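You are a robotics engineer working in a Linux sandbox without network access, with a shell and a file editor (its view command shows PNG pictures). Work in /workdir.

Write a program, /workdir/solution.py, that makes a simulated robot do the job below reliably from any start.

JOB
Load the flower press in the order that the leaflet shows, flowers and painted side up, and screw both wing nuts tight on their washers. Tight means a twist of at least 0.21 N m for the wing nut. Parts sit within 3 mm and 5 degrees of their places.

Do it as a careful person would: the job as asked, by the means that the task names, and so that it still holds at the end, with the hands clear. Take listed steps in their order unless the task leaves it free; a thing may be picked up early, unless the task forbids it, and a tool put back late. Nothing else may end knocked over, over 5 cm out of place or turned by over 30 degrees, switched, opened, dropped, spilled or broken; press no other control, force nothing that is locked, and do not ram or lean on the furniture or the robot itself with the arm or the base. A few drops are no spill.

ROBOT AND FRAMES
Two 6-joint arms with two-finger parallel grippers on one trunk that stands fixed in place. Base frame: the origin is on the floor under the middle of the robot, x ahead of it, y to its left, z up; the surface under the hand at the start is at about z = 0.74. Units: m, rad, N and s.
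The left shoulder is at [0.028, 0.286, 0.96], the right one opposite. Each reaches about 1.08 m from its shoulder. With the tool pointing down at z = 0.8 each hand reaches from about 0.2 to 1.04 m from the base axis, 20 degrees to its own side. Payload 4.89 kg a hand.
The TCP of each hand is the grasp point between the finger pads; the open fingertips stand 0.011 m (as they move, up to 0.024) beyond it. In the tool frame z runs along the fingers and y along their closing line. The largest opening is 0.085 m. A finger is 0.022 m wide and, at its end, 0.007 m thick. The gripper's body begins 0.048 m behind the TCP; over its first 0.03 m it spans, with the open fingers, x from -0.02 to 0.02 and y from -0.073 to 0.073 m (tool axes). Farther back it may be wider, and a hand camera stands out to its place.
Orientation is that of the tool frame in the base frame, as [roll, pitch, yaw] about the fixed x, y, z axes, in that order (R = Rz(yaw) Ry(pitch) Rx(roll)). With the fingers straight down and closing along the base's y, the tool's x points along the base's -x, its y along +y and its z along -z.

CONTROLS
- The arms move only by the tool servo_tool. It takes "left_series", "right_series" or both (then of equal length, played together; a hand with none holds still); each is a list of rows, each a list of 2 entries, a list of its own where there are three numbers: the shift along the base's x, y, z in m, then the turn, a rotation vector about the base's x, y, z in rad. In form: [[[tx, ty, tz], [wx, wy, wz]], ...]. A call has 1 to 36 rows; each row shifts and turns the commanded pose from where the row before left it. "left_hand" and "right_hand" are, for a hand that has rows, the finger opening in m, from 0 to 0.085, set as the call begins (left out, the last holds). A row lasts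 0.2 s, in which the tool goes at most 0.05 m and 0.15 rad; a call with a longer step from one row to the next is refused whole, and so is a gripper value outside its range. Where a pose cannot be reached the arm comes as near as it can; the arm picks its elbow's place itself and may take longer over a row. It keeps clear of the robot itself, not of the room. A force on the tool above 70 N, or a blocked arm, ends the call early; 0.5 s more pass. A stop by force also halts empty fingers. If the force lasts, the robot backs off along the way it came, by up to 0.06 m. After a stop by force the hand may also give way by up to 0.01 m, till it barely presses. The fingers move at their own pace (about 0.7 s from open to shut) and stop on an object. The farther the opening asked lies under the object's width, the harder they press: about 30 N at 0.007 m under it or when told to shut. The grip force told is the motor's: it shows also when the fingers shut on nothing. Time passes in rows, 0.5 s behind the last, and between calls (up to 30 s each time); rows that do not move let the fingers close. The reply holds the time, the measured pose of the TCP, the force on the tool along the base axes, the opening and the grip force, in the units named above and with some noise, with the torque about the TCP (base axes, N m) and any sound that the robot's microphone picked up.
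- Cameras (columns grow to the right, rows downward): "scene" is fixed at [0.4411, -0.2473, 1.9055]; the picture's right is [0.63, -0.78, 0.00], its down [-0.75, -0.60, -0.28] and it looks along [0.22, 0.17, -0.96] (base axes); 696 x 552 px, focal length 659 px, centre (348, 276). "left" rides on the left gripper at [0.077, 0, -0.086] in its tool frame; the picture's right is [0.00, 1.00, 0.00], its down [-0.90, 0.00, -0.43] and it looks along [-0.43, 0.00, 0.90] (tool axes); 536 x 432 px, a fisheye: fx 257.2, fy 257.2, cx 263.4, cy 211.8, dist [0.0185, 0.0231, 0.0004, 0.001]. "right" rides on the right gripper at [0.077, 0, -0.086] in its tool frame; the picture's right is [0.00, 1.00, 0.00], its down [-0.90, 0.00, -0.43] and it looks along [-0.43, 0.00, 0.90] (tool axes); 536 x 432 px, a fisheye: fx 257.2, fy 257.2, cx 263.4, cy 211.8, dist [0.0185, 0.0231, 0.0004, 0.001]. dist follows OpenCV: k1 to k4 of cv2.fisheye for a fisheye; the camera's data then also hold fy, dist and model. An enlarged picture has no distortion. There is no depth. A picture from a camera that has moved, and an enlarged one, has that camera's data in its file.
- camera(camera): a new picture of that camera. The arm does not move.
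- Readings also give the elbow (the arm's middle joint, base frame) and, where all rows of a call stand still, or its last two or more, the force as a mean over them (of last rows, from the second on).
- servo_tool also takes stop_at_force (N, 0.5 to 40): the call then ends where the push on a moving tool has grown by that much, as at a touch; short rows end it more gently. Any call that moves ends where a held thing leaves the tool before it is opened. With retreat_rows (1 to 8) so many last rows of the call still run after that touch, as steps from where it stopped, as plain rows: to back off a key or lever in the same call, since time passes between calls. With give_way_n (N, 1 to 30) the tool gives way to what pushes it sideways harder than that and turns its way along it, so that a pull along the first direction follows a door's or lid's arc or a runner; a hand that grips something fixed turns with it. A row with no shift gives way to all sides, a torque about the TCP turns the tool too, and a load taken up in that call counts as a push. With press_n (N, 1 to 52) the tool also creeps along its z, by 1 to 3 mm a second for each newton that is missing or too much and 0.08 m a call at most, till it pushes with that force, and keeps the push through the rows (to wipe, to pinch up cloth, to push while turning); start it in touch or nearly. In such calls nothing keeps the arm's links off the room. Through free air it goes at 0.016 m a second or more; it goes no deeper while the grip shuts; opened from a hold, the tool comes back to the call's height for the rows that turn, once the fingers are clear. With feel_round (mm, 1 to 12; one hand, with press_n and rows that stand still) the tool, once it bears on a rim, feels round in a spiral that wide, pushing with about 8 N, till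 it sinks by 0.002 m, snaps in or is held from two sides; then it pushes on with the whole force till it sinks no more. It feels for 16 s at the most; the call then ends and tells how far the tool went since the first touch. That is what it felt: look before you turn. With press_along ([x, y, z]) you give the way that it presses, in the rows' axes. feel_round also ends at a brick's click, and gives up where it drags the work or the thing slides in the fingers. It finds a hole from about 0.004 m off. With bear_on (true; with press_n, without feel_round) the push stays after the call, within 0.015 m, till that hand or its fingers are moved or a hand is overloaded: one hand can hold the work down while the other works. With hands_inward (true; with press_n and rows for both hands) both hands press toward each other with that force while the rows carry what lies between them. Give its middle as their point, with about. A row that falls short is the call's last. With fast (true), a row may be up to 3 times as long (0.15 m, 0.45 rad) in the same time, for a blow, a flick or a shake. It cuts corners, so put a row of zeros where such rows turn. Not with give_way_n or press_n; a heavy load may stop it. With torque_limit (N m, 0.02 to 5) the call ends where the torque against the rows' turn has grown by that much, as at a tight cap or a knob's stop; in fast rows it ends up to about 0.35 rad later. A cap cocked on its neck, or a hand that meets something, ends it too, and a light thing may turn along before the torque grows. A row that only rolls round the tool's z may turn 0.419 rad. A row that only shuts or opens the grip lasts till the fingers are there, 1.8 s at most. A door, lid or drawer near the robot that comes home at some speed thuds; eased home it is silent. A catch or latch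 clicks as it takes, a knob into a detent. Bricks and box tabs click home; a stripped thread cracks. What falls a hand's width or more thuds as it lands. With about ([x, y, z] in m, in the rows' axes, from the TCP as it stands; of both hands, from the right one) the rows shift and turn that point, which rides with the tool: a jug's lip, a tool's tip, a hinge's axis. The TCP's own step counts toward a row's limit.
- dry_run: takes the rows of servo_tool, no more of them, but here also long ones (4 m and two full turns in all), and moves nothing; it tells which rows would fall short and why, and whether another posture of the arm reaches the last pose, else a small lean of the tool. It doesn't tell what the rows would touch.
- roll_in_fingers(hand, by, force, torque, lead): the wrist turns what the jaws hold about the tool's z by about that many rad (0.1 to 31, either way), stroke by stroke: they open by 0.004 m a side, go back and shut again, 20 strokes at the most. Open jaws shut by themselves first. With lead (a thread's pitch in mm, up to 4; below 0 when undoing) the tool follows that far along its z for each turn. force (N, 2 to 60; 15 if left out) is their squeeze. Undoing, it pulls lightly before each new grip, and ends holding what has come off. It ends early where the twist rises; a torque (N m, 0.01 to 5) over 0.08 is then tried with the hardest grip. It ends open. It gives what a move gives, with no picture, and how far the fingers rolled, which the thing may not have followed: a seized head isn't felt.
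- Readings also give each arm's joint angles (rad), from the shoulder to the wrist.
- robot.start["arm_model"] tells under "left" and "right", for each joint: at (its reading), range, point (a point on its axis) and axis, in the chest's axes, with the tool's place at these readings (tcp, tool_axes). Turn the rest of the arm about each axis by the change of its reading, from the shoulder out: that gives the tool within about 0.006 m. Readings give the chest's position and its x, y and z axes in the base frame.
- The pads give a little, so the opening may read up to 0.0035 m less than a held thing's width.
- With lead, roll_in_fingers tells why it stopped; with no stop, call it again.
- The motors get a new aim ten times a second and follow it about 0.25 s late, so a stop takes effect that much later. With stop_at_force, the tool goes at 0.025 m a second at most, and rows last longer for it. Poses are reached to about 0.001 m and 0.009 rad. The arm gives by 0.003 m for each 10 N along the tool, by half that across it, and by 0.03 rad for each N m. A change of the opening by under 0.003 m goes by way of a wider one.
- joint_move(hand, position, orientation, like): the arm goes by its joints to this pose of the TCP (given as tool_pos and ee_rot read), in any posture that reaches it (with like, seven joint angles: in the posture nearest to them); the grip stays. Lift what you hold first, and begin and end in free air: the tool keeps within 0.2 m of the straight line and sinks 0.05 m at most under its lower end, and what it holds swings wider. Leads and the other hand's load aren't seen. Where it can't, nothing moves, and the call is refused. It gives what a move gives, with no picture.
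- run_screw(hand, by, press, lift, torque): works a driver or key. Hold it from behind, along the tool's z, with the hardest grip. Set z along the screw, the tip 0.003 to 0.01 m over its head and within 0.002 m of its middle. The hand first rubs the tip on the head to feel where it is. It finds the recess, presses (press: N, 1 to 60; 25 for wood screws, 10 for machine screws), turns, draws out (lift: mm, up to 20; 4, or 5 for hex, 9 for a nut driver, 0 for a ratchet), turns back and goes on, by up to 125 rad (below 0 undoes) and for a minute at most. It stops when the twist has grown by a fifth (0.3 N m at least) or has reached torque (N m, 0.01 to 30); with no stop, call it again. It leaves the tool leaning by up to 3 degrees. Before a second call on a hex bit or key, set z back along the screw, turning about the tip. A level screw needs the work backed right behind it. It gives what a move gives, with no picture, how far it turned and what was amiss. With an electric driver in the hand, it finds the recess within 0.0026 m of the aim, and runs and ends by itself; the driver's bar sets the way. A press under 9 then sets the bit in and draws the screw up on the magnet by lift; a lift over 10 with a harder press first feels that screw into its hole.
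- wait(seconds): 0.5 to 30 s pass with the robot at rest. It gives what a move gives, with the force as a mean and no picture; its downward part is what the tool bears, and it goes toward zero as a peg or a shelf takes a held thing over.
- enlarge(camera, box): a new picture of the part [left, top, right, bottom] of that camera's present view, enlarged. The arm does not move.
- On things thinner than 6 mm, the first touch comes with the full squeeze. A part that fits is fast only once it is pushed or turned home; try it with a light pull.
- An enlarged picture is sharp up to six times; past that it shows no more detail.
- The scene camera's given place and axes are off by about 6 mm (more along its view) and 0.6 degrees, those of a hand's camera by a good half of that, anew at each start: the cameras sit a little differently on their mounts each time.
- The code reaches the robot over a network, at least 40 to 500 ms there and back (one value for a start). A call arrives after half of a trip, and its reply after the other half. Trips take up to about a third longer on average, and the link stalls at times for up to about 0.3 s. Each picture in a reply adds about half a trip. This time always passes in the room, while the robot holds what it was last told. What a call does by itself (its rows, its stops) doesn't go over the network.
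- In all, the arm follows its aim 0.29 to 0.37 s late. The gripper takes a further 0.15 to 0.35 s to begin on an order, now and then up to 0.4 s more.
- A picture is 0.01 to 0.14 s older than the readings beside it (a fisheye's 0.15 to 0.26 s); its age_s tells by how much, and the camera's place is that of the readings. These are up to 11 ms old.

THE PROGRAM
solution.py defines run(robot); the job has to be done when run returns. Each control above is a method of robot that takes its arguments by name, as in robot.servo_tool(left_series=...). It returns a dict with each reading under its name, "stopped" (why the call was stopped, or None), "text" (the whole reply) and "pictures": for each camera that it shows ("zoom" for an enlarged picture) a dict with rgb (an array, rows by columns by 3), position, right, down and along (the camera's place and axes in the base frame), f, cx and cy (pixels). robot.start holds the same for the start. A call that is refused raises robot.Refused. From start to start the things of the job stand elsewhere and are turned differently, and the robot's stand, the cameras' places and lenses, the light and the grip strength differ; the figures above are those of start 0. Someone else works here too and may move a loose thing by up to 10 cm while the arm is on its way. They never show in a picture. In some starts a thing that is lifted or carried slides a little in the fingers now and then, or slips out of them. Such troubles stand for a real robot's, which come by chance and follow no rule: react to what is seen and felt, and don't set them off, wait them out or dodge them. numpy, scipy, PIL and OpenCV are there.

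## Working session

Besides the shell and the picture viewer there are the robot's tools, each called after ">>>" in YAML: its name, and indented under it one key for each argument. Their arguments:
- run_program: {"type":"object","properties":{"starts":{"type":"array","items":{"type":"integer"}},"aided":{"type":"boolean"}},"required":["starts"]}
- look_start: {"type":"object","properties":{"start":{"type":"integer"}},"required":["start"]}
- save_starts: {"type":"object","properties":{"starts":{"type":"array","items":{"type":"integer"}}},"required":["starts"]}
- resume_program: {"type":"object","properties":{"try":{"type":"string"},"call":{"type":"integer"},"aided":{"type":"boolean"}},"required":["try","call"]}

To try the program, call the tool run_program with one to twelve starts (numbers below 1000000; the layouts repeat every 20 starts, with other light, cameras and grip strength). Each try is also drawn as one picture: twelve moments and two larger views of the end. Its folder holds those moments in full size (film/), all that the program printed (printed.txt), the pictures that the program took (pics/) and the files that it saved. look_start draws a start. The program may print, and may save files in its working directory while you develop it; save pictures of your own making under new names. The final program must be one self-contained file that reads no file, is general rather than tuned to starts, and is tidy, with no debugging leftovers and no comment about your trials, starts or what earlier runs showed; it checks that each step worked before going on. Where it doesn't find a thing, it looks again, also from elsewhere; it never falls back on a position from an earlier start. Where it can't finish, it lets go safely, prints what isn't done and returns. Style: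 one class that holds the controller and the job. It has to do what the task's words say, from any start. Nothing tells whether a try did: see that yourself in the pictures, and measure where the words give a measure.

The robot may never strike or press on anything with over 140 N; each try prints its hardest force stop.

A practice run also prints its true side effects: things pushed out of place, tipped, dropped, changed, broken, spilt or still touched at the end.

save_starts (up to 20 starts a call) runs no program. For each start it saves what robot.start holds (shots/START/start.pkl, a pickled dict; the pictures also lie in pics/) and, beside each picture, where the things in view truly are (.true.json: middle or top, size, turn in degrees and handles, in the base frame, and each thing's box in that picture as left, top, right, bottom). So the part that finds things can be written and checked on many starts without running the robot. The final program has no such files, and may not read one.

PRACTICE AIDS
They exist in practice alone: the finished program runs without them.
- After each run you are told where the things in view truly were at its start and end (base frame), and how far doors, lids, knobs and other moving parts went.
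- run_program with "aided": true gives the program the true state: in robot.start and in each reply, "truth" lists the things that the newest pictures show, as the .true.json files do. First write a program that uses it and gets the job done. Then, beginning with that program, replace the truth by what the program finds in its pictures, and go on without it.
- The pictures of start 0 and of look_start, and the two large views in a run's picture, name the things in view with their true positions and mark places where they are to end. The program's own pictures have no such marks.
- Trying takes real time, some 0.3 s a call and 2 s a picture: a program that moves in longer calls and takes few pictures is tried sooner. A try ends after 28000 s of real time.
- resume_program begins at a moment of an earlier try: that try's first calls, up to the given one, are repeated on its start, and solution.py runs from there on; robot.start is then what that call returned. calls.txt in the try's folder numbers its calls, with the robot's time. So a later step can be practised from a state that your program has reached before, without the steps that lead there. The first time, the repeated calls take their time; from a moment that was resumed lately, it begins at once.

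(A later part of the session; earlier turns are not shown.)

```bash
cd /workdir/dev; sed -n 1000,1470p main.py
```

```text
        self.release(min(self.reading("width") + 0.01, 0.085))
        self.move(at_height(self.tool(), max(TRAVEL_Z, self.tool()[2, 3])), pace=0.02)

    def measure_held(self, kind):
        """See how the thing sits in the fingers; returns the view."""
        view = self.look()
        before = view["tool"] @ self.held
        if kind in LAYERS:
            self.check_hold(SHEET_SIZE[1])
            starts = slid(before, (0, -0.006, 0.006, -0.012, 0.012), (0, 0.005), (0, -0.1, 0.1))
            roll = 0.005
            if tilt_of(self.held) > 0.05:
                starts, roll = starts[:1] + tipped(view, view["tool"] @ frame(self.held[:3, 3]) @ FINGERS_DOWN), 0.05
            pose, support = best_fit(view, sheet_outline(kind), starts,
                                     [0.003, 0.0005, 0.003, roll, 0.05, 0.005], (5, 3, 2), 4)
        elif kind == "wing nut":
            self.check_hold(WING_WIDTH)
            pose, support = before @ frame((0, 0, -nut_sink(self.look_closely(view, before[:3, 3]), before))), 1.0
        else:
            self.check_hold(2 * WASHER_RADIUS)
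            starts, play = slid(before, (0,), (0, 0.0015, 0.003, 0.0045, 0.006), (0,)), FIXED
            if tilt_of(self.held) > 0.6:
                starts, play = slid(before, (0, -0.001, 0.001, -0.002, 0.002, -0.003, 0.003), (0,), (0,)), 0.002
            pose, support = best_fit(self.look_closely(view, before[:3, 3]), washer_outline, starts,
                                     [play, 0.0003, 0.001, 0.005, FIXED, FIXED], (8, 5, 3), 2)
            x, _, z = (inverse(before) @ pose)[:3, 3]
            pose = before @ frame((x, 0, min(z, 0.0005)))
        self.note("held", np.round((inverse(view["tool"]) @ pose)[:3, 3] * 1000, 2), np.round(step_between(FINGERS_DOWN, inverse(view["tool"]) @ pose)[3:] * 1000), "support", round(support, 2))
        if support > (0.6 if kind in LAYERS else 0.4):
            self.held = inverse(view["tool"]) @ pose
        return view

    # ------------------------------------------------------------ the layers

    def lay_sheet(self, kind):
        self.pick_sheet(kind)
        self.thread_sheet(kind)
        self.lower(BASE_Z + self.stack + fingertip(SHEET_SIZE[1]) + 0.001 + 0.03 * tilt_of(self.held), 0.005, 6)
        self.note("down", self.reading("tool_pos"), self.reading("wrist_force"))
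        self.release(0.066)
        self.home = self.base

    def pick_sheet(self, kind):
        """Grip a sheet by its middle or, if that is hemmed in, nearer to an end, which may have to be pushed clear."""
        sheet = self.find(kind, sorted(SIDE, key=lambda hand: hand != self.hand))
        for way in [-1] * 5 + [1] * 6:
            if any(self.take_sheet(kind, sheet, along) for along in (0, -0.04, 0.04, -0.07, 0.07)):
                self.right_edge = min(self.right_edge, sheet[1, 3])
                self.far_edge = max(self.far_edge, sheet[0, 3], self.base[0, 3])
                return
            self.push_along(sheet, way)
            sheet = self.measure_sheet(kind, sheet)
            if sheet is None:
                break
        raise Setback(f"the fingers cannot get round the {kind}")

    def take_sheet(self, kind, sheet, along):
        """Grip a sheet at a place along it where no grip has failed yet.

        The hand leans with the sheet, as far as the wall allows and a fingertip still gets beside the low edge.
        It reaches well below the sheet, unless that has fallen and lies so high that another may be under it.
        """
        if any(np.linalg.norm(apply(sheet, (along, 0, 0))[:2] - tool[:2, 3]) < 0.012 for tool in self.spoilt):
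            return False
        pitch, roll = np.arcsin(sheet[2, :2])
        low_edge = THICKNESS[kind] + abs(pitch) * SHEET_SIZE[0] / 2 + pitch * along
        most = min(0.6, (low_edge - 0.0012) / 0.0075)
        roll = np.clip(roll, -most, np.clip((sheet[1, 3] - self.right_edge + 0.02) / 0.3, 0, most))
        if sheet[1, 3] < self.right_edge + 0.02 and sheet[2, 3] > TRAY_REST_Z - 0.003 and tilt_of(sheet) < 0.06:
            roll = -0.11
        raised = sheet[2, 3] - THICKNESS[kind] - abs(sheet[2, 1]) * 0.013 > TRAY_REST_Z + 0.0017
        depth = THICKNESS[kind] + (0.001 if raised and self.spoilt else 0.0075)
        return self.take(sheet, SHEET_SIZE[1], 0.06, depth, -0.0007, along, leaning(yaw_of(sheet), roll, -pitch))

    def push_along(self, sheet, way):
        """Push a sheet a little way along its length by its other end, there by the high corner if it lies aslant."""
        corner = apply(sheet, (-way * (SHEET_SIZE[0] / 2 + 0.0135), np.clip(0.12 * sheet[2, 1], -0.017, 0.017), 0))
        start = tool_frame(corner + (0, 0, fingertip(0) - 0.0025), yaw_of(sheet))
        noted = self.reach_down(start, (0, 0, 0.01), 0.0)
        self.advance(shifted(self.tool(), way * 0.028 * sheet[:3, 0]), 0.004, 4)
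        self.note("pushed", way, round(noted, 4), np.round((inverse(start) @ self.tool())[:3, 3], 4), self.reading("wrist_force"))
        self.move(shifted(self.tool(), -way * 0.002 * sheet[:3, 0] + (0, 0, 0.01)))

    def thread_sheet(self, kind):
        """Bring the held sheet's holes over both bolts and a little way down them.

        The base is checked beside the sheet, which may hide it altogether from a tipped hand.
        """
        def place(gap, x=0.0, y=0.0):
            return facing(self.base, 0.0) @ frame((x, y, BOLT_LENGTH + gap + THICKNESS[kind]))

        for _ in range(4):
            self.carry(place(0.012, 0.005, 0.012))
            view = self.measure_held(kind)
            view = covered(view, view["tool"] @ self.held)
            base = self.fit_base(view, self.base, 1, reaches=(6, 3, 2), known=self.base)
            if base is not None:
                self.base = base
            elif tilt_of(self.held) < 0.2:
                raise Setback("the press base has moved")
            self.settle(place(0.007) @ inverse(self.held), 0.0008, BOLT_X)
            noted = self.lower((place(-0.008) @ inverse(self.held))[2, 3], 0.003, 4)
            sheet = self.measure_held(kind)["tool"] @ self.held
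            self.note("in: short", round(noted, 4))
            if max(apply(sheet, [(-BOLT_X, 0, 0), (BOLT_X, 0, 0)])[:, 2]) < place(-0.003)[2, 3]:
                return
        raise Setback(f"the {kind} does not go onto the bolts")

    def sheet_lies(self, kind, laid):
        """Whether a sheet of this kind now tops the stack; if so it is counted.

        A spacer hardly stands out from the bare base, so one that was laid need only not show higher up.
        """
        try:
            view = self.inspect(-0.06)
        except Setback:
            if laid:
                raise
            return False
        place = self.top(THICKNESS[kind])
        sheet, support = fit_outline(view, sheet_outline(kind), place,
                                     [0.002, 0.002, 0.003, 0.02, 0.02, 0.02], (5, 3, 2), parts=5)
        colours = face_colours(view, kind, place)
        self.note("placed", np.round(step_between(np.eye(4), inverse(place) @ sheet) * 1000, 1), "support", round(support, 2), "colour", round(colours.mean(), 2), round(colours.min(), 2))
        lies = colours.min() > 0.15 and support > 0.45 and np.linalg.norm((sheet - place)[:2, 3]) < 0.003
        if laid and not lies and colours.mean() > 0.25:
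            sheet, support = fit_sheet(view, kind, place)
            self.note("aslant?", np.round(sheet[:3, 3], 4), round(tilt_of(sheet), 2), "support", round(support, 2))
            lies = support < 0.68 or sheet[2, 3] < place[2, 3] + 0.004
        if lies:
            self.layers.append(kind)
            self.stack += THICKNESS[kind]
        return lies

    # ------------------------------------------------------------ washers and nuts

    def nearer_hands(self, end):
        return sorted(SIDE, key=lambda hand: self.stretch(self.bolt(end), hand))

    def hand_for(self, end, spare):
        """The hand in use if it reaches a bolt with so much to spare, or else the nearer one."""
        return self.hand if self.stretch(self.bolt(end), self.hand) < REACH - spare else self.nearer_hands(end)[0]

    def inward(self):
        """The heading at which a tipped hand over the press leans away from its side and, far out, toward the robot."""
        return -SIDE[self.hand] * np.interp(self.base[0, 3], [0.45, 0.7], [1.6, 2.3])

    def fetch_small(self, kind, end):
        """Find a washer or a nut, by the hand nearer to its bolt if it can; returns it and the bolt's tip."""
        thing = self.find(kind, self.nearer_hands(end))
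        tip = self.measure_bolt(end)
        thing = self.measure_small(kind, thing)
        if thing is None:
            raise Setback(f"the {kind} is no longer where it was seen")
        return thing, tip

    def thread_small(self, kind, end, tip):
        """Bring the held washer or nut over a bolt's tip, feel for the hole and go down the bolt."""
        def place(gap):
            return frame(tip + (0, 0, gap + THICKNESS[kind]), yaw)

        yaw = self.inward() if tilt_of(self.held) > 0.6 else np.clip(heading_of(self.tool()), -1.5, 1.5)
        for _ in range(4):
            self.carry(place(0.009))
            view = self.measure_held(kind)
            if tilt_of(self.held) < 0.6 and not self.board_stays(view):
                tip = self.measure_bolt(end)
                self.carry(place(0.009))
                self.measure_held(kind)
            self.settle(place(0.004) @ inverse(self.held), 0.0006)
            down, own_weight = place(-0.0075) @ inverse(self.held), self.load()
            short = self.lower(down[2, 3], 0.003, 2.5)
            self.note("in: short", round(short, 4))
            for beyond, rows, feel in ((0.0025, [STILL] * 6, {}), (0.0047, [STILL], {"feel_round": 2.5})):
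                if short > beyond:
                    self.servo(rows, press_n=4, press_along=[0, 0, -1], **feel)
                    short = self.tool()[2, 3] - down[2, 3]
                    self.note("felt: short" if feel else "pressed: short", round(short, 4), np.round((self.tool() - down)[:2, 3] * 1000, 1), self.reading("wrist_force"))
            if short < 0.0047 and np.linalg.norm((self.tool() - down)[:2, 3]) < 0.0035 or self.holds_on(own_weight):
                return
            self.carry(place(0.009))
            tip = self.measure_bolt(end)
        raise Setback(f"the {kind} does not go onto the bolt")

    def holds_on(self, own_weight):
        """Lift the held thing a little; if it takes more than itself along, it is caught and is set down again."""
        low = self.tool()
        self.move(shifted(low, (0, 0, 0.005)), pace=0.003)
        caught = self.load() > own_weight + 0.8
        self.note("pull", round(own_weight, 2), self.reading("wrist_force"), caught)
        if caught:
            self.lower(low[2, 3], 0.003, 4)
        return caught

    def board_stays(self, view):
        """Whether the top board shows where it was last measured."""
        board, support = fit_outline(view, lambda eye: rectangle_sides(SHEET_SIZE), self.top(),
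                                     [0.002, 0.002, 0.0005, FIXED, FIXED, 0.02], (5, 3, 2), parts=2)
        self.note("board", np.round((board - self.top())[:3, 3] * 1000, 1), "support", round(support, 2))
        return support > 0.55 and distance(board, self.top()) < 0.003

    def take_washer(self, washer):
        """Grip a washer. One that lies flat takes a steeply tipped hand, from whichever side has room for it."""
        if self.take(frame(washer[:3, 3]), 2 * WASHER_RADIUS, 0.026, 0.008, 0.0045):
            return
        for heading in np.roll((0.9, 2.1, -2.1, 1.5, -1.5, 2.6, -0.9, -2.6), -self.attempts) * -SIDE[self.hand]:
            if heading > 0 or washer[1, 3] > self.right_edge + 0.15:
                washer = frame(washer[:3, 3], heading)
                goal = shifted(washer, (0, 0, -0.005)) @ on_corners(0.85, 0.023)
                short = self.reach_down(goal, (0, 0, 0.011), 0.023)
                self.note("tipped: short", round(short, 4), round(yaw_of(washer), 2))
                if short < 0.0055:
                    self.grip(0.014)
                    self.hold(washer, 2 * WASHER_RADIUS)
                    return
        raise Setback("the fingers cannot get round the washer")

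    def lay_washer(self, end):
        washer, tip = self.fetch_small("washer", end)
        self.take_washer(washer)
        self.thread_small("washer", end, tip)
        self.lower(BASE_Z + self.stack + fingertip(0.018) + 0.001, 0.003, 6)
        self.release(0.03)

    def washer_lies(self, end, laid):
        """Whether a washer lies round a bolt, if need be once the fingertips have pushed down one that hung on it."""
        if self.on_end("washer", end) is not None:
            return True
        self.use(self.hand_for(end, 0.015))
        astride = tool_frame(apply(self.top(fingertip(0) + 0.003), (end * BOLT_X, 0, 0)))
        self.reach_down(astride, (0, 0, 0.018), 0.011)
        return self.on_end("washer", end) is not None

    def take_nut(self, nut):
        """Grip a nut by its wings; returns how far the hand leans, away from the wall or from a rim beside the nut."""
        nut = facing(nut, 0.7 if tilt_of(self.wall_lean(nut)) > 0.5 else 0.9 * nut[1, 3])
        grips = [(along, self.wall_lean(nut)) for along in (0, -0.009, 0.009)]
        for lean in sorted((leaning(yaw_of(nut), roll) for roll in (-0.45, 0.45)), key=lambda lean: -lean[1, 2]):
            if nut[1, 3] + 0.35 * lean[1, 2] > self.right_edge:
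                grips.append((0, lean))
        for along, lean in grips:
            slant = tilt_of(lean)
            rise, most = 0.0005 + 0.005 * slant, 0.0045 + 0.003 * slant
            if self.take(nut, WING_WIDTH, 0.008 + 0.007 * slant, -rise, -most, along, lean):
                self.held[:3, :3] = (tipping(-step_between(FINGERS_DOWN, self.held)[3]) @ self.held)[:3, :3]
                return slant
        raise Setback("the fingers cannot get round the wing nut")

    def stand_on_board(self):
        """Set the held nut down on the top board, where it can be gripped from straight above; returns its pose."""
        yaw = yaw_of(self.tool() @ self.held) - 0.8 * SIDE[self.hand]
        place = frame(apply(self.top(THICKNESS["wing nut"]), (-0.032, 0, 0)), yaw)
        self.carry(shifted(place, (0, 0, 0.012)))
        self.check_hold(WING_WIDTH)
        self.lower((place @ inverse(self.held))[2, 3] - 0.006, 0.003, 2)
        self.release(0.02)
        return self.nut_at(place)

    def nut_at(self, place):
        self.trail = place[None, :2, 3]
        nut = self.measure_small("wing nut", place)
        if nut is None:
            raise Setback("the wing nut is not on the top board")
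        self.trail = self.trail[:0]
        return nut

    def take_fallen(self, nut):
        """Grip a fallen nut; returns by how much the hand can then turn it toward its foot.

        That takes the ends of its wings and a tipped hand. Without room for it, any grip from straight above will do.
        """
        ends = frame(np.r_[apply(nut, (0, 0, 0.007))[:2], TABLE_Z - 0.002], yaw_of(nut) + np.pi / 2)
        grasps = [(ends, -0.55, 0.026, 1.65)] if abs(yaw_of(ends)) < 2.5 else []
        grasps += [(facing(ends @ frame(yaw=yaw), 0.0), 0.0, shut, 0.0)
                   for yaw, shut in ((0.0, 0.026), (1.57, 0.009), (0.8, 0.009), (-0.8, 0.009))]
        for place, pitch, shut, turn in grasps:
            grasp = place @ on_corners(pitch, 0.04)
            self.travel(at_height(grasp, TRAVEL_Z), 0.04)
            own_weight = self.load()
            place = shifted(place, (0, 0, self.reach_down(grasp, (0, 0, TRAVEL_Z - grasp[2, 3]), 0.04)))
            self.grip(shut)
            self.note("fallen: corner", np.round(place[:3, 3], 4), round(yaw_of(place), 2), turn, self.reading("width"), self.reading("grasp_force"))
            if self.reading("width") > shut + 0.003 and self.reading("grasp_force") > 8:
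                self.hold(place, self.reading("width"))
                if not self.holds_on(own_weight):
                    return turn
            self.release(0.04)
        raise Setback("the fingers cannot get round the wing nut")

    def turn_up(self, nut):
        """Bring a fallen nut to the top board and set it down there, on its foot if it can be; returns its pose."""
        turn = self.take_fallen(nut)
        width = self.reading("width")
        place = frame(apply(self.top(), (-0.024, 0, 0)), self.inward())
        goal = place @ tipping(pitch=turn) @ inverse(self.held)
        over = tool_frame(np.r_[place[:2, 3], 0.89], heading_of(goal))
        self.travel(over)
        self.move(at_height(goal, 0.89), shifted(goal, (0, 0, 0.035)))
        self.check_hold(width)
        noted = self.lower(goal[2, 3] - 0.004, 0.003, 2.5)
        self.note("set down: short", round(noted, 4), self.reading("width"))
        self.release(0.046)
        self.move(at_height(self.tool(), 0.89), over, pace=0.02)
        return self.nut_at(shifted(place, (0, 0, THICKNESS["wing nut"])))

    def start_nut(self, end):
        """Set a nut on a bolt, by way of the top board if it has to be turned up, gripped anew or handed over.

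        One that seems to stand, but whose wings the fingers have missed, is upside down.
        """
        nut, tip = self.fetch_small("wing nut", end)
        if nut[2, 2] > 0 and self.missed is not None and distance(nut, self.missed) < 0.005:
            nut = facing(nut, -np.pi / 2) @ tipping(np.pi)
        hand = self.hand_for(end, 0.015)
        for _ in range(5):
            if nut[2, 2] < 0:
                nut = self.turn_up(nut)
            elif self.take_nut(nut) > 0.05 or self.hand != hand:
                nut = self.stand_on_board()
            else:
                self.thread_small("wing nut", end, tip)
                self.release(0.02)
                return
            if self.hand != hand:
                self.use(hand)
                tip, nut = self.measure_bolt(end), self.nut_at(nut)
        raise Setback("the wing nut does not stand upright")

    def on_end(self, kind, end):
        """The washer or the nut that sits on one of the bolts, or None."""
        view = self.inspect(end * BOLT_X)
        z = self.top(THICKNESS[kind])[2, 3] if kind == "washer" else BASE_Z + BOLT_LENGTH - 0.002
        rough = at_height(self.bolt(end), z)
        thing = self.fit_small(self.look_closely(view, rough[:3, 3]), kind, rough)
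        if thing is None or np.linalg.norm((thing - self.bolt(end))[:2, 3]) > 0.003 or abs(thing[2, 3] - z) > 0.012:
            return None
        return thing

    def nut_stands(self, end, laid):
        return self.on_end("wing nut", end) is not None

    # ------------------------------------------------------------ screwing

    # The fingers shut on the bolt's end, so that they make a slot for the wings, and their tips bear on the hub.

    def above_seat(self):
        """How far the fingertips stand above the hub of a nut that sits on its washer."""
        return self.tool()[2, 3] - fingertip(0) - self.top(THICKNESS["washer"] + THICKNESS["wing nut"])[2, 3]

    def stroke(self, hard):
        """Shut the fingers and turn the nut on; returns after what angle its twist stopped the turn, or None."""
        heading = heading_of(self.tool())
        turn = STROKE_END - heading
        if hard:
            self.servo([STILL] * 4, PAST_BOLT, press_n=6)
            self.note("seat", round(self.above_seat(), 4), self.reading("width"), self.reading("wrist_force"))
            first = max(turn, -0.5)
            stopped = self.servo([STILL] * 7 + rolling_rows(first, 0.08) + rolling_rows(turn - first, 0.15), 0.0,
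                                 press_n=HOLD_DOWN, torque_limit=TWIST)
        else:
            stopped = self.servo([STILL] * 4 + rolling_rows(turn, 0.415), SLOT, press_n=6, torque_limit=0.14)
        self.note("stroke", hard, round(self.above_seat(), 4), self.reading("tool_pos"), round(heading, 2), round(heading_of(self.tool()), 2), self.reading("width"), self.reading("wrist_force"), self.reading("wrist_torque"))
        if not -0.002 < self.above_seat() < 0.009 or self.reading("width") > 0.0112:
            raise Setback("the fingers are not on the wing nut's hub")
        return heading - heading_of(self.tool()) if "torque" in (stopped or "") else None

    def leave_wings(self, back=0.0):
        """Take back the push, open the fingers and roll them back round the wings."""
        ease = ARM_GIVE * max(self.reading("wrist_force")[2], 0)
        if self.servo(rising_row(ease + 0.0005) + [STILL] * 3 + rolling_rows(back, 0.415), ROUND_WINGS):
            raise Setback(self.state["stopped"])

    def screw_down(self, end):
        """Run a nut down in half turns, and turn it on, the base held down, till its twist stops the hand at once."""
        self.use(self.hand_for(end, 0.03))
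        nut = self.on_end("wing nut", end)
        if nut is None:
            self.start_nut(end)
            raise Setback("the wing nut had come off its bolt")
        slot = tool_frame(nut[:3, 3] + (0, 0, fingertip(0) + 0.0015), yaw_of(facing(nut, 0.1)))
        self.travel(slot, ROUND_WINGS)
        hard = self.above_seat() < 0.003
        for _ in range(30):
            self.settle(slot, 0.0007)
            turned = self.stroke(hard)
            height, hub = self.above_seat(), self.tool()[:3, 3]
            wings = heading_of(self.tool()) + max(self.reading("width") - WING_WIDTH, 0) / 0.022
            tight = hard and turned is not None and turned < 0.45
            wings += np.pi * (wings + np.pi < STROKE_START and not tight)
            self.leave_wings(wings - heading_of(self.tool()))
            if tight:
                break
            hard = hard or turned is not None or height < 0.002
            slot = tool_frame(np.r_[slot[:2, 3], hub[2] + 0.0015], wings)
        else:
            raise Setback("the wing nut does not get tight")
        if height > 0.0015:
            raise Setback("the wing nut binds above its washer")

    def slide_back(self, _):
        """If the screwing has dragged the press far along, grip it by its top board and slide it back."""
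        self.use(self.hand_for(0, 0.03))
        for _ in range(4):
            self.inspect(-0.06)
            if distance(self.base, self.home) < 0.035 and abs(step_between(self.home, self.base)[5]) < DRAGGED:
                return
            if self.take(facing(self.top(), 0.0), SHEET_SIZE[1], 0.066, 0.008, 0.0045):
                goal, self.base, self.held = self.home @ inverse(self.base) @ self.tool(), self.home, None
                self.advance(goal, 0.004, 8)
                self.release(0.066)
        raise Setback("the press does not slide back")

    # ------------------------------------------------------------ the job

    def attempt(self, act, check, subject):
        """Do a step till its check shows that it worked; returns what stood in its way, or None."""
        trouble, acted, self.spoilt = None, False, []
        for self.attempts in range(12):
            try:
                if trouble is not None:
                    self.let_go()
                    if check(subject, acted):
                        return None
                acted = False
                act(subject)
                acted = True
                if check(subject, acted):
                    return None
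                trouble, acted = "the part is not in its place", False
            except (Setback, self.robot.Refused, ValueError, cv2.error) as setback:
                trouble = setback
            self.note("SETBACK", trouble)
        return trouble

    def steps(self):
        """Each step's name, what does it, what checks it and what it concerns."""
        for hand in ("right", "left"):
            yield f"finding the press with the {hand} hand", self.calibrate, lambda _, done: done, hand
        for number, kind in enumerate(LAYERS, 1):
            yield f"layer {number} ({kind})", self.lay_sheet, self.sheet_lies, kind
        for number, end in enumerate((1, -1), 1):
            yield f"washer {number}", self.lay_washer, self.washer_lies, end
        for number, end in enumerate((1, -1), 1):
            yield f"setting on wing nut {number}", self.start_nut, self.nut_stands, end
        for name, end in (("tightening wing nut 2", -1), ("tightening wing nut 1", 1), ("checking wing nut 2", -1)):
            yield name, self.screw_down, lambda _, done: done, end
        yield "leaving the press in its place", self.slide_back, lambda _, done: done, None

    def do_job(self):
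        steps = list(self.steps())
        for index, (name, *step) in enumerate(steps):
            self.note("STEP", name)
            trouble = self.attempt(*step)
            if trouble is not None:
                print(f"Stopped: {trouble}. Not done: " + ", ".join(name for name, *_ in steps[index:]))
                break
        else:
            print("The press is loaded and both wing nuts are tight.")
        for withdraw in (self.let_go, self.park):
            try:
                withdraw()
            except (Setback, self.robot.Refused) as setback:
                print(f"The hand could not withdraw as planned: {setback}")


def run(robot):
    FlowerPress(robot).do_job()
```

```bash
cd /workdir/dev; cat strip.py; cat x19.py; cat build.sh; cat hooks.py
```

```text
"""dev/main.py -> the final program (no notes)."""
import ast,re,sys
s=open('/workdir/dev/main.py').read()
s=s.replace('''    def note(self, *words):
        pass

''','')
s=re.sub(r'^ *self\.note\(.*\)\n','',s,flags=re.M)
s=re.sub(r'^( *)noted = ','\\1',s,flags=re.M)
tree=ast.parse(s)
for fn in [n for n in ast.walk(tree) if isinstance(n,ast.FunctionDef)]:
    st={n.id for n in ast.walk(fn) if isinstance(n,ast.Name) and isinstance(n.ctx,ast.Store)}
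    ld={n.id for n in ast.walk(fn) if isinstance(n,ast.Name) and isinstance(n.ctx,ast.Load)}
    ar={a.arg for a in fn.args.args}
    if (st|ar)-ld-{'_','self'}: print('unused in',fn.name,(st|ar)-ld-{'_','self'})
for n in [n.name for n in ast.walk(tree) if isinstance(n,(ast.FunctionDef,ast.ClassDef))]+[t.id for n in tree.body if isinstance(n,ast.Assign) for t in ast.walk(n.targets[0]) if isinstance(t,ast.Name)]:
    if len(re.findall(r'\b'+n+r'\b',s))<2 and n not in('run','__init__'): print('never used',n)
for i,l in enumerate(s.split('\n'),1):
    if len(l)>120: print('long',i,len(l),l.strip()[:70])
open(sys.argv[1],'w').write(s); print(len(s.split('\n')),'lines')
# wall reach with an empty hand; steep nut grips on the open table
import random as _rd
_rng = _rd.Random(START)
def script(d):
    T = _pk.load(open('/workdir/dev/truth20.pkl', 'rb'))[START % 20]
    d.right_edge = min(t['centre'][1] for t in T if 'blotter' in t['name'] and 'tray' not in t['name']); d.far_edge = 0.8
    nuts = sorted((t['centre'] for t in T if 'nut' in t['name']), key=lambda c: c[1])
    if START % 20 in (0, 10, 15, 16):
        d.use('right'); d.park()
        for x in (nuts[0][0] - 0.09, nuts[0][0] + 0.03):
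            for lean in (0.45, 0.65, 0.85):
                for h in (0.0, 1.57):
                    for z in (0.83, 0.777):
                        def pose(dd): return frame((x, d.right_edge - dd, z)) @ tipping(-lean) @ frame(yaw=h) @ tool_frame((0, 0, 0.024))
                        try:
                            start = 0.07 + (lean - 0.45) * 0.2
                            d.travel(pose(start), 0.012)
                            d.servo(rows_through([d.tool(), pose(0.27)], 0.005), stop_at_force=5)
                            tip = apply(d.tool(), (0, 0, 0.024))
                            d.note('WALL x', round(x, 2), 'lean', lean, 'h', h, 'z', z, 'd', round(d.right_edge - tip[1], 3), (d.state['stopped'] or '')[30:75])
                            d.move(pose(start))
                        except Setback as s:
                            d.note('WALL x', round(x, 2), 'lean', lean, 'h', h, 'z', z, 'early', round(d.right_edge - apply(d.tool(), (0, 0, 0.024))[1], 3), str(s)[:80])
                            with suppress(Setback): d.move(shifted(d.tool(), (0, 0.05, 0.02)))
        return
    d.calibrate('right')
    spot = nuts[0] if START % 20 != 14 else nuts[1]
    nut = d.measure_small('wing nut', frame((spot[0], spot[1], 0.753)))
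    real = d.wall_lean
    for k in range(8):
        lean = (0.7, 0.85)[k % 2]; t0 = d.robot.t
        try:
            d.wall_lean = lambda pose: tipping(-lean)
            yaw = yaw_of(facing(nut, 0.7))
            try: d.take_nut(nut)
            finally: d.wall_lean = real
            staged = d.stand_on_board()
            d.note('RESULT lean', lean, 'yaw', round(yaw, 2), 'OK' if staged[2, 2] > 0 else 'FALLEN', np.round(apply(inverse(d.base), staged[:3, 3]), 3))
            nut = staged
        except Setback as s:
            d.note('RESULT lean', lean, 'yaw', round(yaw, 2), 'FAIL', s); d.let_go()
            nut = d.find('wing nut', ['right'])
        while nut[2, 2] < 0: nut = d.turn_up(nut)
        try:
            d.take_nut(nut)
            place = frame((spot[0], spot[1], 0.748), _rng.choice((-0.8, -0.4, 0, 0, 0.4, 0.8, 1.2, 1.57)))
            d.travel(shifted(place, (0, 0, 0.015)) @ inverse(d.held)); d.lower((place @ inverse(d.held))[2, 3] - 0.005, 0.003, 2); d.release(0.02)
            nut = d.nut_at(place)
        except Setback as s:
            d.note('harness', s); d.let_go(); nut = d.find('wing nut', ['right'])
#!/bin/bash
set -e; cd /workdir/dev; cat main.py hooks.py "$@" > ../solution.py; python3 -m py_compile ../solution.py; date


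# ======================= development hooks =======================
import pickle as _pk, traceback as _tb, sys as _sys, os as _os
class _Count:
    def __init__(s, robot): s._r = robot; s.n = 0; s.start = robot.start; s.Refused = robot.Refused; s.truth = robot.start.get('truth'); s.t = robot.start['t']; s.log=None
    def __getattr__(s, name):
        f = getattr(s._r, name)
        def g(**k):
            r = f(**k); s.n += 1
            if r.get('truth'): s.truth = r['truth']
            s.t = r.get('t', s.t)
            for l in r['text'].split('\n'):
                if s.log and ('its limit' in l or 'sound' in l or 'heard' in l or 'short' in l or 'thud' in l or 'crack' in l or 'click' in l): s.log('TEXT', l)
            return r
        return g
class Dev(FlowerPress):
    def __init__(s, robot):
        s.logf = open('log.txt', 'w'); s.nv = 0
        super().__init__(_Count(robot)); s.robot.log = s.note
    def note(s, *w):
        print(f'[{s.robot.n} {s.robot.t:.0f}s v{s.nv}]', *w, file=s.logf, flush=True)
        if w[0] == 'STEP': s.checkpoint(str(s.robot.n))
    def as_view(s, picture):
        v = super().as_view(picture); s.nv += 1
        d = {k: x for k, x in v.items() if k not in ('image', 'smooth')}
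        d.update(png=cv2.imencode('.png', picture['rgb'])[1], balance=s.balance[s.hand], hand=s.hand, truth=s.robot.truth, call=s.robot.n,
                 by=[f.name for f in _tb.extract_stack()[-6:-1]], base=s.base, stack=s.stack, held=s.held, mount=s.mount[s.hand])
        _pk.dump(d, open(f'v{s.nv:03d}.pkl', 'wb'))
        return v
    def checkpoint(s, name):
        _pk.dump({k: v for k, v in s.__dict__.items() if k not in ('robot', 'logf', 'state', 'nv', 'steps') and not callable(v)}, open(f'ck_{name}.pkl', 'wb'))
START = int(_os.getcwd().split('start')[-1])
RESUME = {}
def script(d): d.do_job()
class _Resumed:
    def __init__(s, robot):
        s._r = robot; s.Refused = robot.Refused
        s.start = {**_pk.load(open(f'/workdir/shots/{START % 20}/start.pkl', 'rb')), **{k: v for k, v in robot.start.items() if k != 'pictures'}}
    def __getattr__(s, name): return getattr(s._r, name)
def truth(d, word, near=None):
    ts = [t for t in d.robot.truth or [] if word in t['name']]
    if near is not None: ts = sorted(ts, key=lambda t: np.linalg.norm(np.subtract(t['centre'][:2], near[:2])))[:1]
    return [(t['centre'], t['yaw'], t['tilt']) for t in ts]
def from_step(d, name):
    steps = list(d.steps()); i = [k for k, s in enumerate(steps) if s[0].startswith(name)][0]
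    d.steps = lambda: steps[i:]
    d.do_job()
def run(robot):
    np.set_printoptions(suppress=True, linewidth=200, legacy='1.25')
    d = Dev(_Resumed(robot) if START in RESUME else robot)
    if START in RESUME: d.__dict__.update(_pk.load(open('/workdir/runs/%s/ck_%s.pkl' % RESUME[START], 'rb')))
    try:
        script(d)
    except Exception:
        d.note(_tb.format_exc()); print('EXC', _tb.format_exc()[-300:])
    d.checkpoint('end')
```

```bash
cd /workdir; grep -n "STEP" runs/041_start270/log.txt | tail -4; sed -n '/setting on wing nut/,$p' runs/041_start270/log.txt | cut -c1-200 | head -50; ls runs/041_start270 | grep ck_; sed -n 290,300p runs/041_start270/calls.txt | cut -c1-160; cat dev/x18.py
```

```text
139:[182 337s v56] STEP layer 8 (top board)
154:[201 373s v61] STEP washer 1
172:[233 422s v73] STEP washer 2
194:[278 499s v89] STEP setting on wing nut 1
[278 499s v89] STEP setting on wing nut 1
[280 504s v90] wing nut [([0.609, -0.547, 0.753], 0.0, 1.07), ([0.469, -0.016, 0.753], 0.0, 0.71)]
[282 508s v91] wing nut [([0.609, -0.553, 0.753], 0.0, 1.58)]
[283 508s v92] small wing nut [ 0.6087 -0.5531  0.7487] 1.415 support 0.94
[286 514s v93] base [ 0.5724 -0.0496  0.756 ] -1.5246 support 1.0 3
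[287 514s v94] bolt [ 0.5756 -0.1196  0.8005] [-0.02 -0.09 -0.  ] support 1.0
[289 519s v95] wing nut [([0.609, -0.553, 0.753], 0.0, 1.62)]
[290 519s v96] small wing nut [ 0.6088 -0.553   0.7489] 1.415 support 0.92
[294 532s v96] settled 1 [ 0.5 -0.4 -0.4 -1.8  2.   3.4]
[295 534s v96] take depth -0.0025 along 0 lean 0.45 of -0.0028
[296 536s v96] grip 0.0001 36.3 [0.6, 0.5, -0.1] [-0.19  0.   26.63]
[296 536s v96] SETBACK the part has slipped out of the fingers
[300 543s v97] base [ 0.5724 -0.05    0.756 ] -1.5252 support 1.0 3
[301 543s v98] small wing nut [ 0.5757 -0.1199  0.797 ] 0.052 support 0.2
[303 548s v99] wing nut [([0.647, -0.629, 0.753], 0.0, 1.27), ([0.633, -0.301, 0.753], 0.0, 0.6)]
[305 552s v100] wing nut [([0.648, -0.632, 0.753], 0.0, 1.59)]
[306 552s v101] small wing nut [ 0.6476 -0.6317  0.7485] 1.246 support 0.95
[309 559s v102] base [ 0.572  -0.0498  0.756 ] -1.5249 support 1.0 3
[310 559s v103] bolt [ 0.5752 -0.1194  0.8005] [-0.   0.3 -0. ] support 1.0
[312 564s v104] wing nut [([0.648, -0.632, 0.753], 0.0, 1.65)]
[313 564s v105] small wing nut [ 0.6475 -0.6316  0.7489] 1.246 support 0.98
[315 570s v105] stopped: stopped in row 12 (right hand): the arm was blocked (forearm on something outside); the co [0.6535, -0.5832, 0.8442]
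[315 570s v105] SETBACK stopped in row 12 (right hand): the arm was blocked (forearm on something outside); the commanded pose is now the measured one
[319 577s v106] base [ 0.5722 -0.0498  0.756 ] -1.5251 support 1.0 3
[320 577s v107] small wing nut [ 0.5751 -0.1193  0.7877] 0.053 support 0.25
[322 580s v108] wing nut [([0.647, -0.621, 0.753], 0.0, 1.08), ([0.468, -0.015, 0.753], 0.0, 0.71)]
[324 585s v109] wing nut [([0.648, -0.632, 0.753], 0.0, 1.56)]
[325 585s v110] small wing nut [ 0.6475 -0.6316  0.7484] 1.238 support 0.92
[328 591s v111] base [ 0.5723 -0.05    0.756 ] -1.5256 support 1.0 3
[329 591s v112] bolt [ 0.5755 -0.1196  0.8005] [-0.01  0.33  0.  ] support 1.0
[331 596s v113] wing nut [([0.648, -0.631, 0.753], 0.0, 1.64)]
[332 596s v114] small wing nut [ 0.6475 -0.6314  0.7483] 1.246 support 0.95
[334 603s v114] stopped: stopped in row 12 (right hand): the arm was blocked (forearm on something outside); the co [0.6529, -0.5841, 0.8411]
[334 603s v114] SETBACK stopped in row 12 (right hand): the arm was blocked (forearm on something outside); the commanded pose is now the measured one
[338 609s v115] base [ 0.5723 -0.0497  0.756 ] -1.5254 support 1.0 3
[339 609s v116] small wing nut [ 0.5751 -0.1191  0.7869] -0.0 support 0.25
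[341 613s v117] wing nut [([0.647, -0.617, 0.753], 0.0, 1.1), ([0.461, -0.022, 0.753], 0.0, 0.69), ([0.474, -0.002, 0.753], 0.0, 0.58)]
[343 618s v118] wing nut [([0.648, -0.631, 0.753], 0.0, 1.58)]
[346 622s v119] wing nut [([0.648, -0.632, 0.753], 0.0, 1.64)]
[347 622s v120] small wing nut [ 0.6477 -0.6317  0.7488] 1.246 support 0.98
[350 628s v121] base [ 0.5721 -0.0499  0.756 ] -1.5251 support 1.0 3
[351 628s v122] bolt [ 0.5754 -0.1198  0.8005] [ 0.06  0.1  -0.  ] support 1.0
[353 633s v123] wing nut [([0.648, -0.632, 0.753], 0.0, 1.66)]
[354 633s v124] small wing nut [ 0.6474 -0.6314  0.749 ] 1.246 support 0.98
[356 640s v124] stopped: stopped in row 12 (right hand): the arm was blocked (forearm on something outside); the co [0.6535, -0.5836, 0.8425]
[356 640s v124] SETBACK stopped in row 12 (right hand): the arm was blocked (forearm on something outside); the commanded pose is now the measured one
[360 646s v125] base [ 0.5724 -0.0501  0.756 ] -1.5253 support 1.0 3
[361 646s v126] small wing nut [ 0.5752 -0.1193  0.7865] 0.052 support 0.26
[363 650s v127] wing nut [([0.647, -0.617, 0.753], 0.0, 1.08), ([0.469, -0.016, 0.753], 0.0, 0.69)]
[365 654s v128] wing nut [([0.648, -0.631, 0.753], 0.0, 1.57)]
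ck_0.pkl
ck_112.pkl
ck_145.pkl
ck_163.pkl
ck_17.pkl
ck_182.pkl
ck_201.pkl
ck_233.pkl
ck_278.pkl
ck_34.pkl
ck_53.pkl
ck_72.pkl
ck_91.pkl
ck_end.pkl
290 519.7 s enlarge
291 521.3 s servo_tool
292 527.3 s servo_tool
293 530.8 s servo_tool
294 532.0 s servo_tool
295 533.9 s servo_tool
296 535.5 s servo_tool
297 537.1 s servo_tool
298 539.0 s servo_tool
299 542.8 s servo_tool
300 543.2 s camera
RESUME = {194: ('039_start194', '471')}
def script(d):
    t = d.tool(); h = heading_of(t)
    for off in (0, 0.001, -0.001, 0.0016, -0.0016):
        d.leave_wings()
        d.settle(tool_frame(t[:3, 3] + (0, 0, 0.0015), h) @ frame((0, off, 0)), 0.0004)
        d.servo([STILL] * 4, PAST_BOLT, press_n=6)
        d.note('SEAT', off, round(d.above_seat(), 4), d.reading('width'), d.reading('wrist_force'), np.round((inverse(t) @ d.tool())[:2, 3], 4))
    for _ in range(2):
        d.leave_wings()
        d.settle(tool_frame(t[:3, 3] + (0, 0, 0.0015), heading_of(d.tool()) + max(d.reading('width') * 0, 0)), 0.0007)
        d.note('turned', d.stroke(True))
```

```bash
cd /workdir; for s in $(ls -d runs/043_*); do if grep -q RESULT $s/log.txt; then echo "== $s"; grep -E "RESULT|take depth|grip " $s/log.txt | cut -c1-130 | awk '/lean 0\.(7|85)/{p=1} p{print} /RESULT/{p=0}' | sed 's/^\[[^]]*\] //' | tr '\n' '|' | sed 's/RESULT/\n   RESULT/g' | sed 's/|take/\n take/g' | paste - - 2>/dev/null | cut -c1-230 | head -9; echo; fi; done | head -70
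```

```text
== runs/043_start303
take depth -0.0039 along 0 lean 0.7 of -0.004|grip 0.0027 16.7 [0.4, 0.2, 0.9] [-0.07  0.   28.23]|	   RESULT lean 0.7 yaw 1.41 OK [-0.035  0.001  0.009]
 take depth -0.0062 along 0 lean 0.85 of -0.0048|grip 0.0029 17.1 [0.4, -0.1, -0.6] [ 0.68  0.   30.1 ]|	   RESULT lean 0.85 yaw -0.8 OK [-0.028 -0.     0.009]
 take depth -0.0047 along 0 lean 0.7 of -0.004|grip 0.0029 17.3 [-1.6, 1.4, 5.2] [ 0.26  0.   28.73]|	   RESULT lean 0.7 yaw 0.0 OK [-0.032 -0.001  0.009]
 take depth -0.005 along 0 lean 0.85 of -0.0048|grip 0.0039 18.3 [-1.2, 0.4, 11.8] [-0.21  0.   31.82]|	   RESULT lean 0.85 yaw 0.01 OK [-0.034 -0.002  0.009]
 take depth -0.004 along 0 lean 0.7 of -0.004|grip 0.0028 17.0 [-0.6, -0.5, 2.7] [-0.06  0.   29.19]|	   RESULT lean 0.7 yaw -0.39 OK [-0.034 -0.002  0.009]
 take depth -0.0063 along 0 lean 0.85 of -0.0048|grip 0.0 18.0 [-0.9, 0.8, 1.0] [ 0.21  0.   30.52]|	   RESULT lean 0.85 yaw 0.41 FAIL the part has slipped out of the fingers
 take depth -0.0037 along 0 lean 0.7 of -0.004|grip 0.0026 17.2 [-0.4, 0.7, 0.9] [ 0.03  0.   28.21]|	   RESULT lean 0.7 yaw 1.21 OK [-0.035 -0.003  0.009]
 take depth -0.0228 along 0 lean 0.85 of -0.0048	 take depth -0.0198 along -0.009 lean 0.85 of -0.0048
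 take depth -0.043 along 0.009 lean 0.85 of -0.0048	 take depth -0.0248 along 0 lean 0.45 of -0.0028

== runs/043_start305
take depth -0.0049 along 0 lean 0.7 of -0.004|grip 0.003 22.0 [-0.8, -0.1, -1.4] [ 0.09  0.   29.22]|	   RESULT lean 0.7 yaw 1.94 OK [-0.036 -0.004  0.009]
 take depth -0.0056 along 0 lean 0.85 of -0.0048|grip 0.0002 21.8 [1.0, 0.1, 0.0] [ 0.07  0.   28.81]|	   RESULT lean 0.85 yaw -0.0 FAIL the part has slipped out of the fingers
 take depth -0.0042 along 0 lean 0.7 of -0.004|grip 0.0028 21.9 [0.6, 0.5, 0.8] [ 0.32  0.   28.61]|	   RESULT lean 0.7 yaw 1.21 OK [-0.032 -0.001  0.009]
 take depth -0.0084 along 0 lean 0.85 of -0.0048	 take depth -0.0058 along -0.009 lean 0.85 of -0.0048|grip 0.0 21.9 [0.0, 0.2, -0.5] [-8.79  0.   26.66]|
   RESULT lean 0.85 yaw 0.4 FAIL the part has slipped out of the fingers	 take depth -0.0047 along 0 lean 0.7 of -0.004|grip 0.0027 22.1 [-1.3, 1.3, 6.4] [-0.17  0.   30.3 ]|
   RESULT lean 0.7 yaw -0.0 OK [-0.032 -0.002  0.009]	 take depth -0.006 along 0 lean 0.85 of -0.0048|grip 0.0032 22.0 [-0.5, -1.2, 11.0] [-0.63  0.   30.44]|
   RESULT lean 0.85 yaw 0.0 OK [-0.034  0.003  0.009]	 take depth -0.0049 along 0 lean 0.7 of -0.004|grip 0.0034 22.6 [-1.7, 2.4, 8.1] [-0.44  0.   30.53]|
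   RESULT lean 0.7 yaw -0.0 OK [-0.033 -0.001  0.009]	 take depth -0.0048 along 0 lean 0.85 of -0.0048|grip 0.0028 22.3 [0.1, -0.2, 0.2] [-0.6   0.   28.47]|
   RESULT lean 0.85 yaw 1.57 OK [-0.032  0.001  0.009]|	

== runs/043_start306
take depth -0.0092 along 0 lean 0.7 of -0.004	 take depth -0.0061 along -0.009 lean 0.7 of -0.004|grip 0.0001 20.3 [0.7, 0.3, 0.0] [-9.35  0.   33.71]|
   RESULT lean 0.7 yaw -0.49 FAIL the part has slipped out of the fingers	 take depth -0.0047 along 0 lean 0.85 of -0.0048|grip 0.0028 21.6 [0.7, 0.1, 0.3] [ 0.03  0.   28.72]|
   RESULT lean 0.85 yaw 1.21 OK [-0.03  -0.003  0.009]	 take depth -0.0053 along 0 lean 0.7 of -0.004|grip 0.003 21.5 [-0.2, 0.7, 3.6] [ 0.72  0.   29.71]|
   RESULT lean 0.7 yaw 0.01 OK [-0.033 -0.     0.009]	 take depth -0.0085 along 0 lean 0.85 of -0.0048
 take depth -0.0063 along -0.009 lean 0.85 of -0.0048|grip 0.0 22.3 [-0.1, 0.2, -0.6] [-8.17  0.   28.57]|	   RESULT lean 0.85 yaw 0.41 FAIL the part has slipped out of the fingers
 take depth -0.0057 along 0 lean 0.7 of -0.004|grip 0.0 21.0 [0.3, -0.3, -0.6] [ 1.73  0.   28.07]|	   RESULT lean 0.7 yaw 0.01 FAIL the part has slipped out of the fingers
 take depth -0.0049 along 0 lean 0.85 of -0.0048|grip 0.0027 21.8 [0.0, 0.0, 0.6] [-0.45  0.   28.77]|	   RESULT lean 0.85 yaw 1.2 OK [-0.031 -0.004  0.009]
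 take depth -0.0024 along 0 lean 0.7 of -0.004|grip 0.0026 21.6 [0.1, 0.1, 3.3] [ 0.03  0.   27.2 ]|	   RESULT lean 0.7 yaw 1.21 OK [-0.031 -0.001  0.009]
 take depth -0.0085 along 0 lean 0.85 of -0.0048	 take depth -0.0068 along -0.009 lean 0.85 of -0.0048|grip 0.0 20.0 [-0.1, 0.2, 0.1] [-7.36  0.   36.01]|

== runs/043_start307
take depth -0.0049 along 0 lean 0.7 of -0.004|grip 0.003 38.4 [-0.8, 0.8, 0.1] [ 0.44  0.   28.42]|	   RESULT lean 0.7 yaw -0.76 OK [-0.029 -0.004  0.009]
 take depth -0.0081 along 0 lean 0.85 of -0.0048	 take depth -0.0063 along -0.009 lean 0.85 of -0.0048|grip 0.0 34.4 [-0.4, 0.2, 0.6] [-9.77  0.   28.  ]|
   RESULT lean 0.85 yaw 0.39 FAIL the part has slipped out of the fingers	 take depth -0.0085 along 0 lean 0.7 of -0.004
 take depth -0.0048 along -0.009 lean 0.7 of -0.004|grip 0.0026 38.3 [0.1, 0.8, 5.6] [-7.51  0.   27.23]|	   RESULT lean 0.7 yaw 0.4 OK [-0.035  0.     0.009]
 take depth -0.0037 along 0 lean 0.85 of -0.0048|grip 0.0028 38.0 [0.2, 0.4, 0.4] [ 0.89  0.   28.66]|	   RESULT lean 0.85 yaw 1.57 OK [-0.033  0.001  0.009]
 take depth -0.0039 along 0 lean 0.7 of -0.004|grip 0.0028 38.4 [0.3, 0.1, -0.2] [-0.09  0.   27.95]|	   RESULT lean 0.7 yaw 1.2 OK [-0.032 -0.001  0.009]
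 take depth -0.0082 along 0 lean 0.85 of -0.0048	 take depth -0.0063 along -0.009 lean 0.85 of -0.0048|grip 0.0 35.0 [-0.5, 0.2, 0.0] [-7.87  0.   29.85]|
   RESULT lean 0.85 yaw 0.41 FAIL the part has slipped out of the fingers	 take depth -0.0037 along 0 lean 0.7 of -0.004|grip 0.0029 39.3 [-0.7, -0.7, -1.2] [-0.95  0.   28.15]|
   RESULT lean 0.7 yaw -0.79 OK [-0.032 -0.006  0.009]	 take depth -0.0047 along 0 lean 0.85 of -0.0048|grip 0.0027 38.4 [0.2, 0.0, -0.4] [-0.62  0.   28.06]|

== runs/043_start314
take depth -0.0095 along 0 lean 0.7 of -0.004	 take depth -0.0037 along -0.009 lean 0.7 of -0.004|grip 0.0001 22.0 [-0.5, -0.5, -0.3] [-8.42  0.   23.9 ]|
   RESULT lean 0.7 yaw 0.69 FAIL the part has slipped out of the fingers	 take depth -0.0051 along 0 lean 0.85 of -0.0048|grip 0.0002 21.2 [-0.2, -0.6, -0.3] [-1.19  0.   27.23]|
   RESULT lean 0.85 yaw 0.0 FAIL the part has slipped out of the fingers	 take depth -0.004 along 0 lean 0.7 of -0.004|grip 0.003 21.8 [-0.6, -0.2, 0.1] [ 0.5   0.   28.43]|
   RESULT lean 0.7 yaw 1.57 OK [-0.034 -0.003  0.009]	 take depth -0.0078 along 0 lean 0.85 of -0.0048
 take depth -0.006 along -0.009 lean 0.85 of -0.0048|grip 0.0 21.6 [0.7, 0.0, 0.2] [-8.19  0.   31.33]|	   RESULT lean 0.85 yaw -0.4 FAIL the part has slipped out of the fingers
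 take depth -0.0046 along 0 lean 0.7 of -0.004|grip 0.0028 22.2 [0.2, 0.5, 4.6] [-0.24  0.   29.17]|	   RESULT lean 0.7 yaw 0.0 OK [-0.032 -0.     0.009]
 take depth -0.0086 along 0 lean 0.85 of -0.0048	 take depth -0.0063 along -0.009 lean 0.85 of -0.0048|grip 0.0 22.1 [-0.2, -0.9, 0.3] [-6.86  0.   35.06]|
   RESULT lean 0.85 yaw -0.8 FAIL the part has slipped out of the fingers	 take depth -0.007 along 0 lean 0.7 of -0.004
 take depth -0.0033 along -0.009 lean 0.7 of -0.004|grip 0.0053 24.0 [0.6, 0.9, 0.3] [-8.83  0.   25.15]|	   RESULT lean 0.7 yaw 0.4 FAIL the part has slipped out of the fingers

== runs/043_start325
take depth -0.0032 along 0 lean 0.7 of -0.004|grip 0.0029 39.2 [-0.3, 0.2, 1.0] [ 1.17  0.   28.11]|	   RESULT lean 0.7 yaw 1.94 OK [-0.034 -0.003  0.009]
 take depth -0.0054 along 0 lean 0.85 of -0.0048|grip 0.0001 35.6 [-0.2, 0.2, 0.4] [-0.35  0.   28.99]|	   RESULT lean 0.85 yaw -0.0 FAIL the part has slipped out of the fingers
 take depth -0.0084 along 0 lean 0.7 of -0.004	 take depth -0.0056 along -0.009 lean 0.7 of -0.004|grip 0.0026 38.9 [0.2, -1.0, 0.8] [-8.7   0.   31.93]|
   RESULT lean 0.7 yaw -0.41 OK [-0.025  0.002  0.009]	 take depth -0.0081 along 0 lean 0.85 of -0.0048
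 take depth -0.0059 along -0.009 lean 0.85 of -0.0048|grip 0.0 36.1 [-1.0, 0.5, 1.8] [-8.73  0.   31.91]|	   RESULT lean 0.85 yaw -0.4 FAIL the part has slipped out of the fingers
 take depth -0.0057 along 0 lean 0.7 of -0.004|grip 0.0031 40.3 [-1.3, 1.8, 9.4] [-0.2   0.   32.17]|	   RESULT lean 0.7 yaw 0.0 OK [-0.033  0.002  0.009]
 take depth -0.0101 along 0 lean 0.85 of -0.0048	 take depth -0.0127 along -0.009 lean 0.85 of -0.0048
 take depth -0.0068 along 0.009 lean 0.85 of -0.0048|grip 0.0 36.0 [-0.2, -0.8, 0.1] [ 8.36  0.   37.31]|	   RESULT lean 0.85 yaw 0.8 FAIL the part has slipped out of the fingers
 take depth -0.0045 along 0 lean 0.7 of -0.004|grip 0.0032 39.2 [-0.7, 0.1, 0.3] [-0.44  0.   27.87]|	   RESULT lean 0.7 yaw 1.17 OK [-0.032 -0.     0.009]
```

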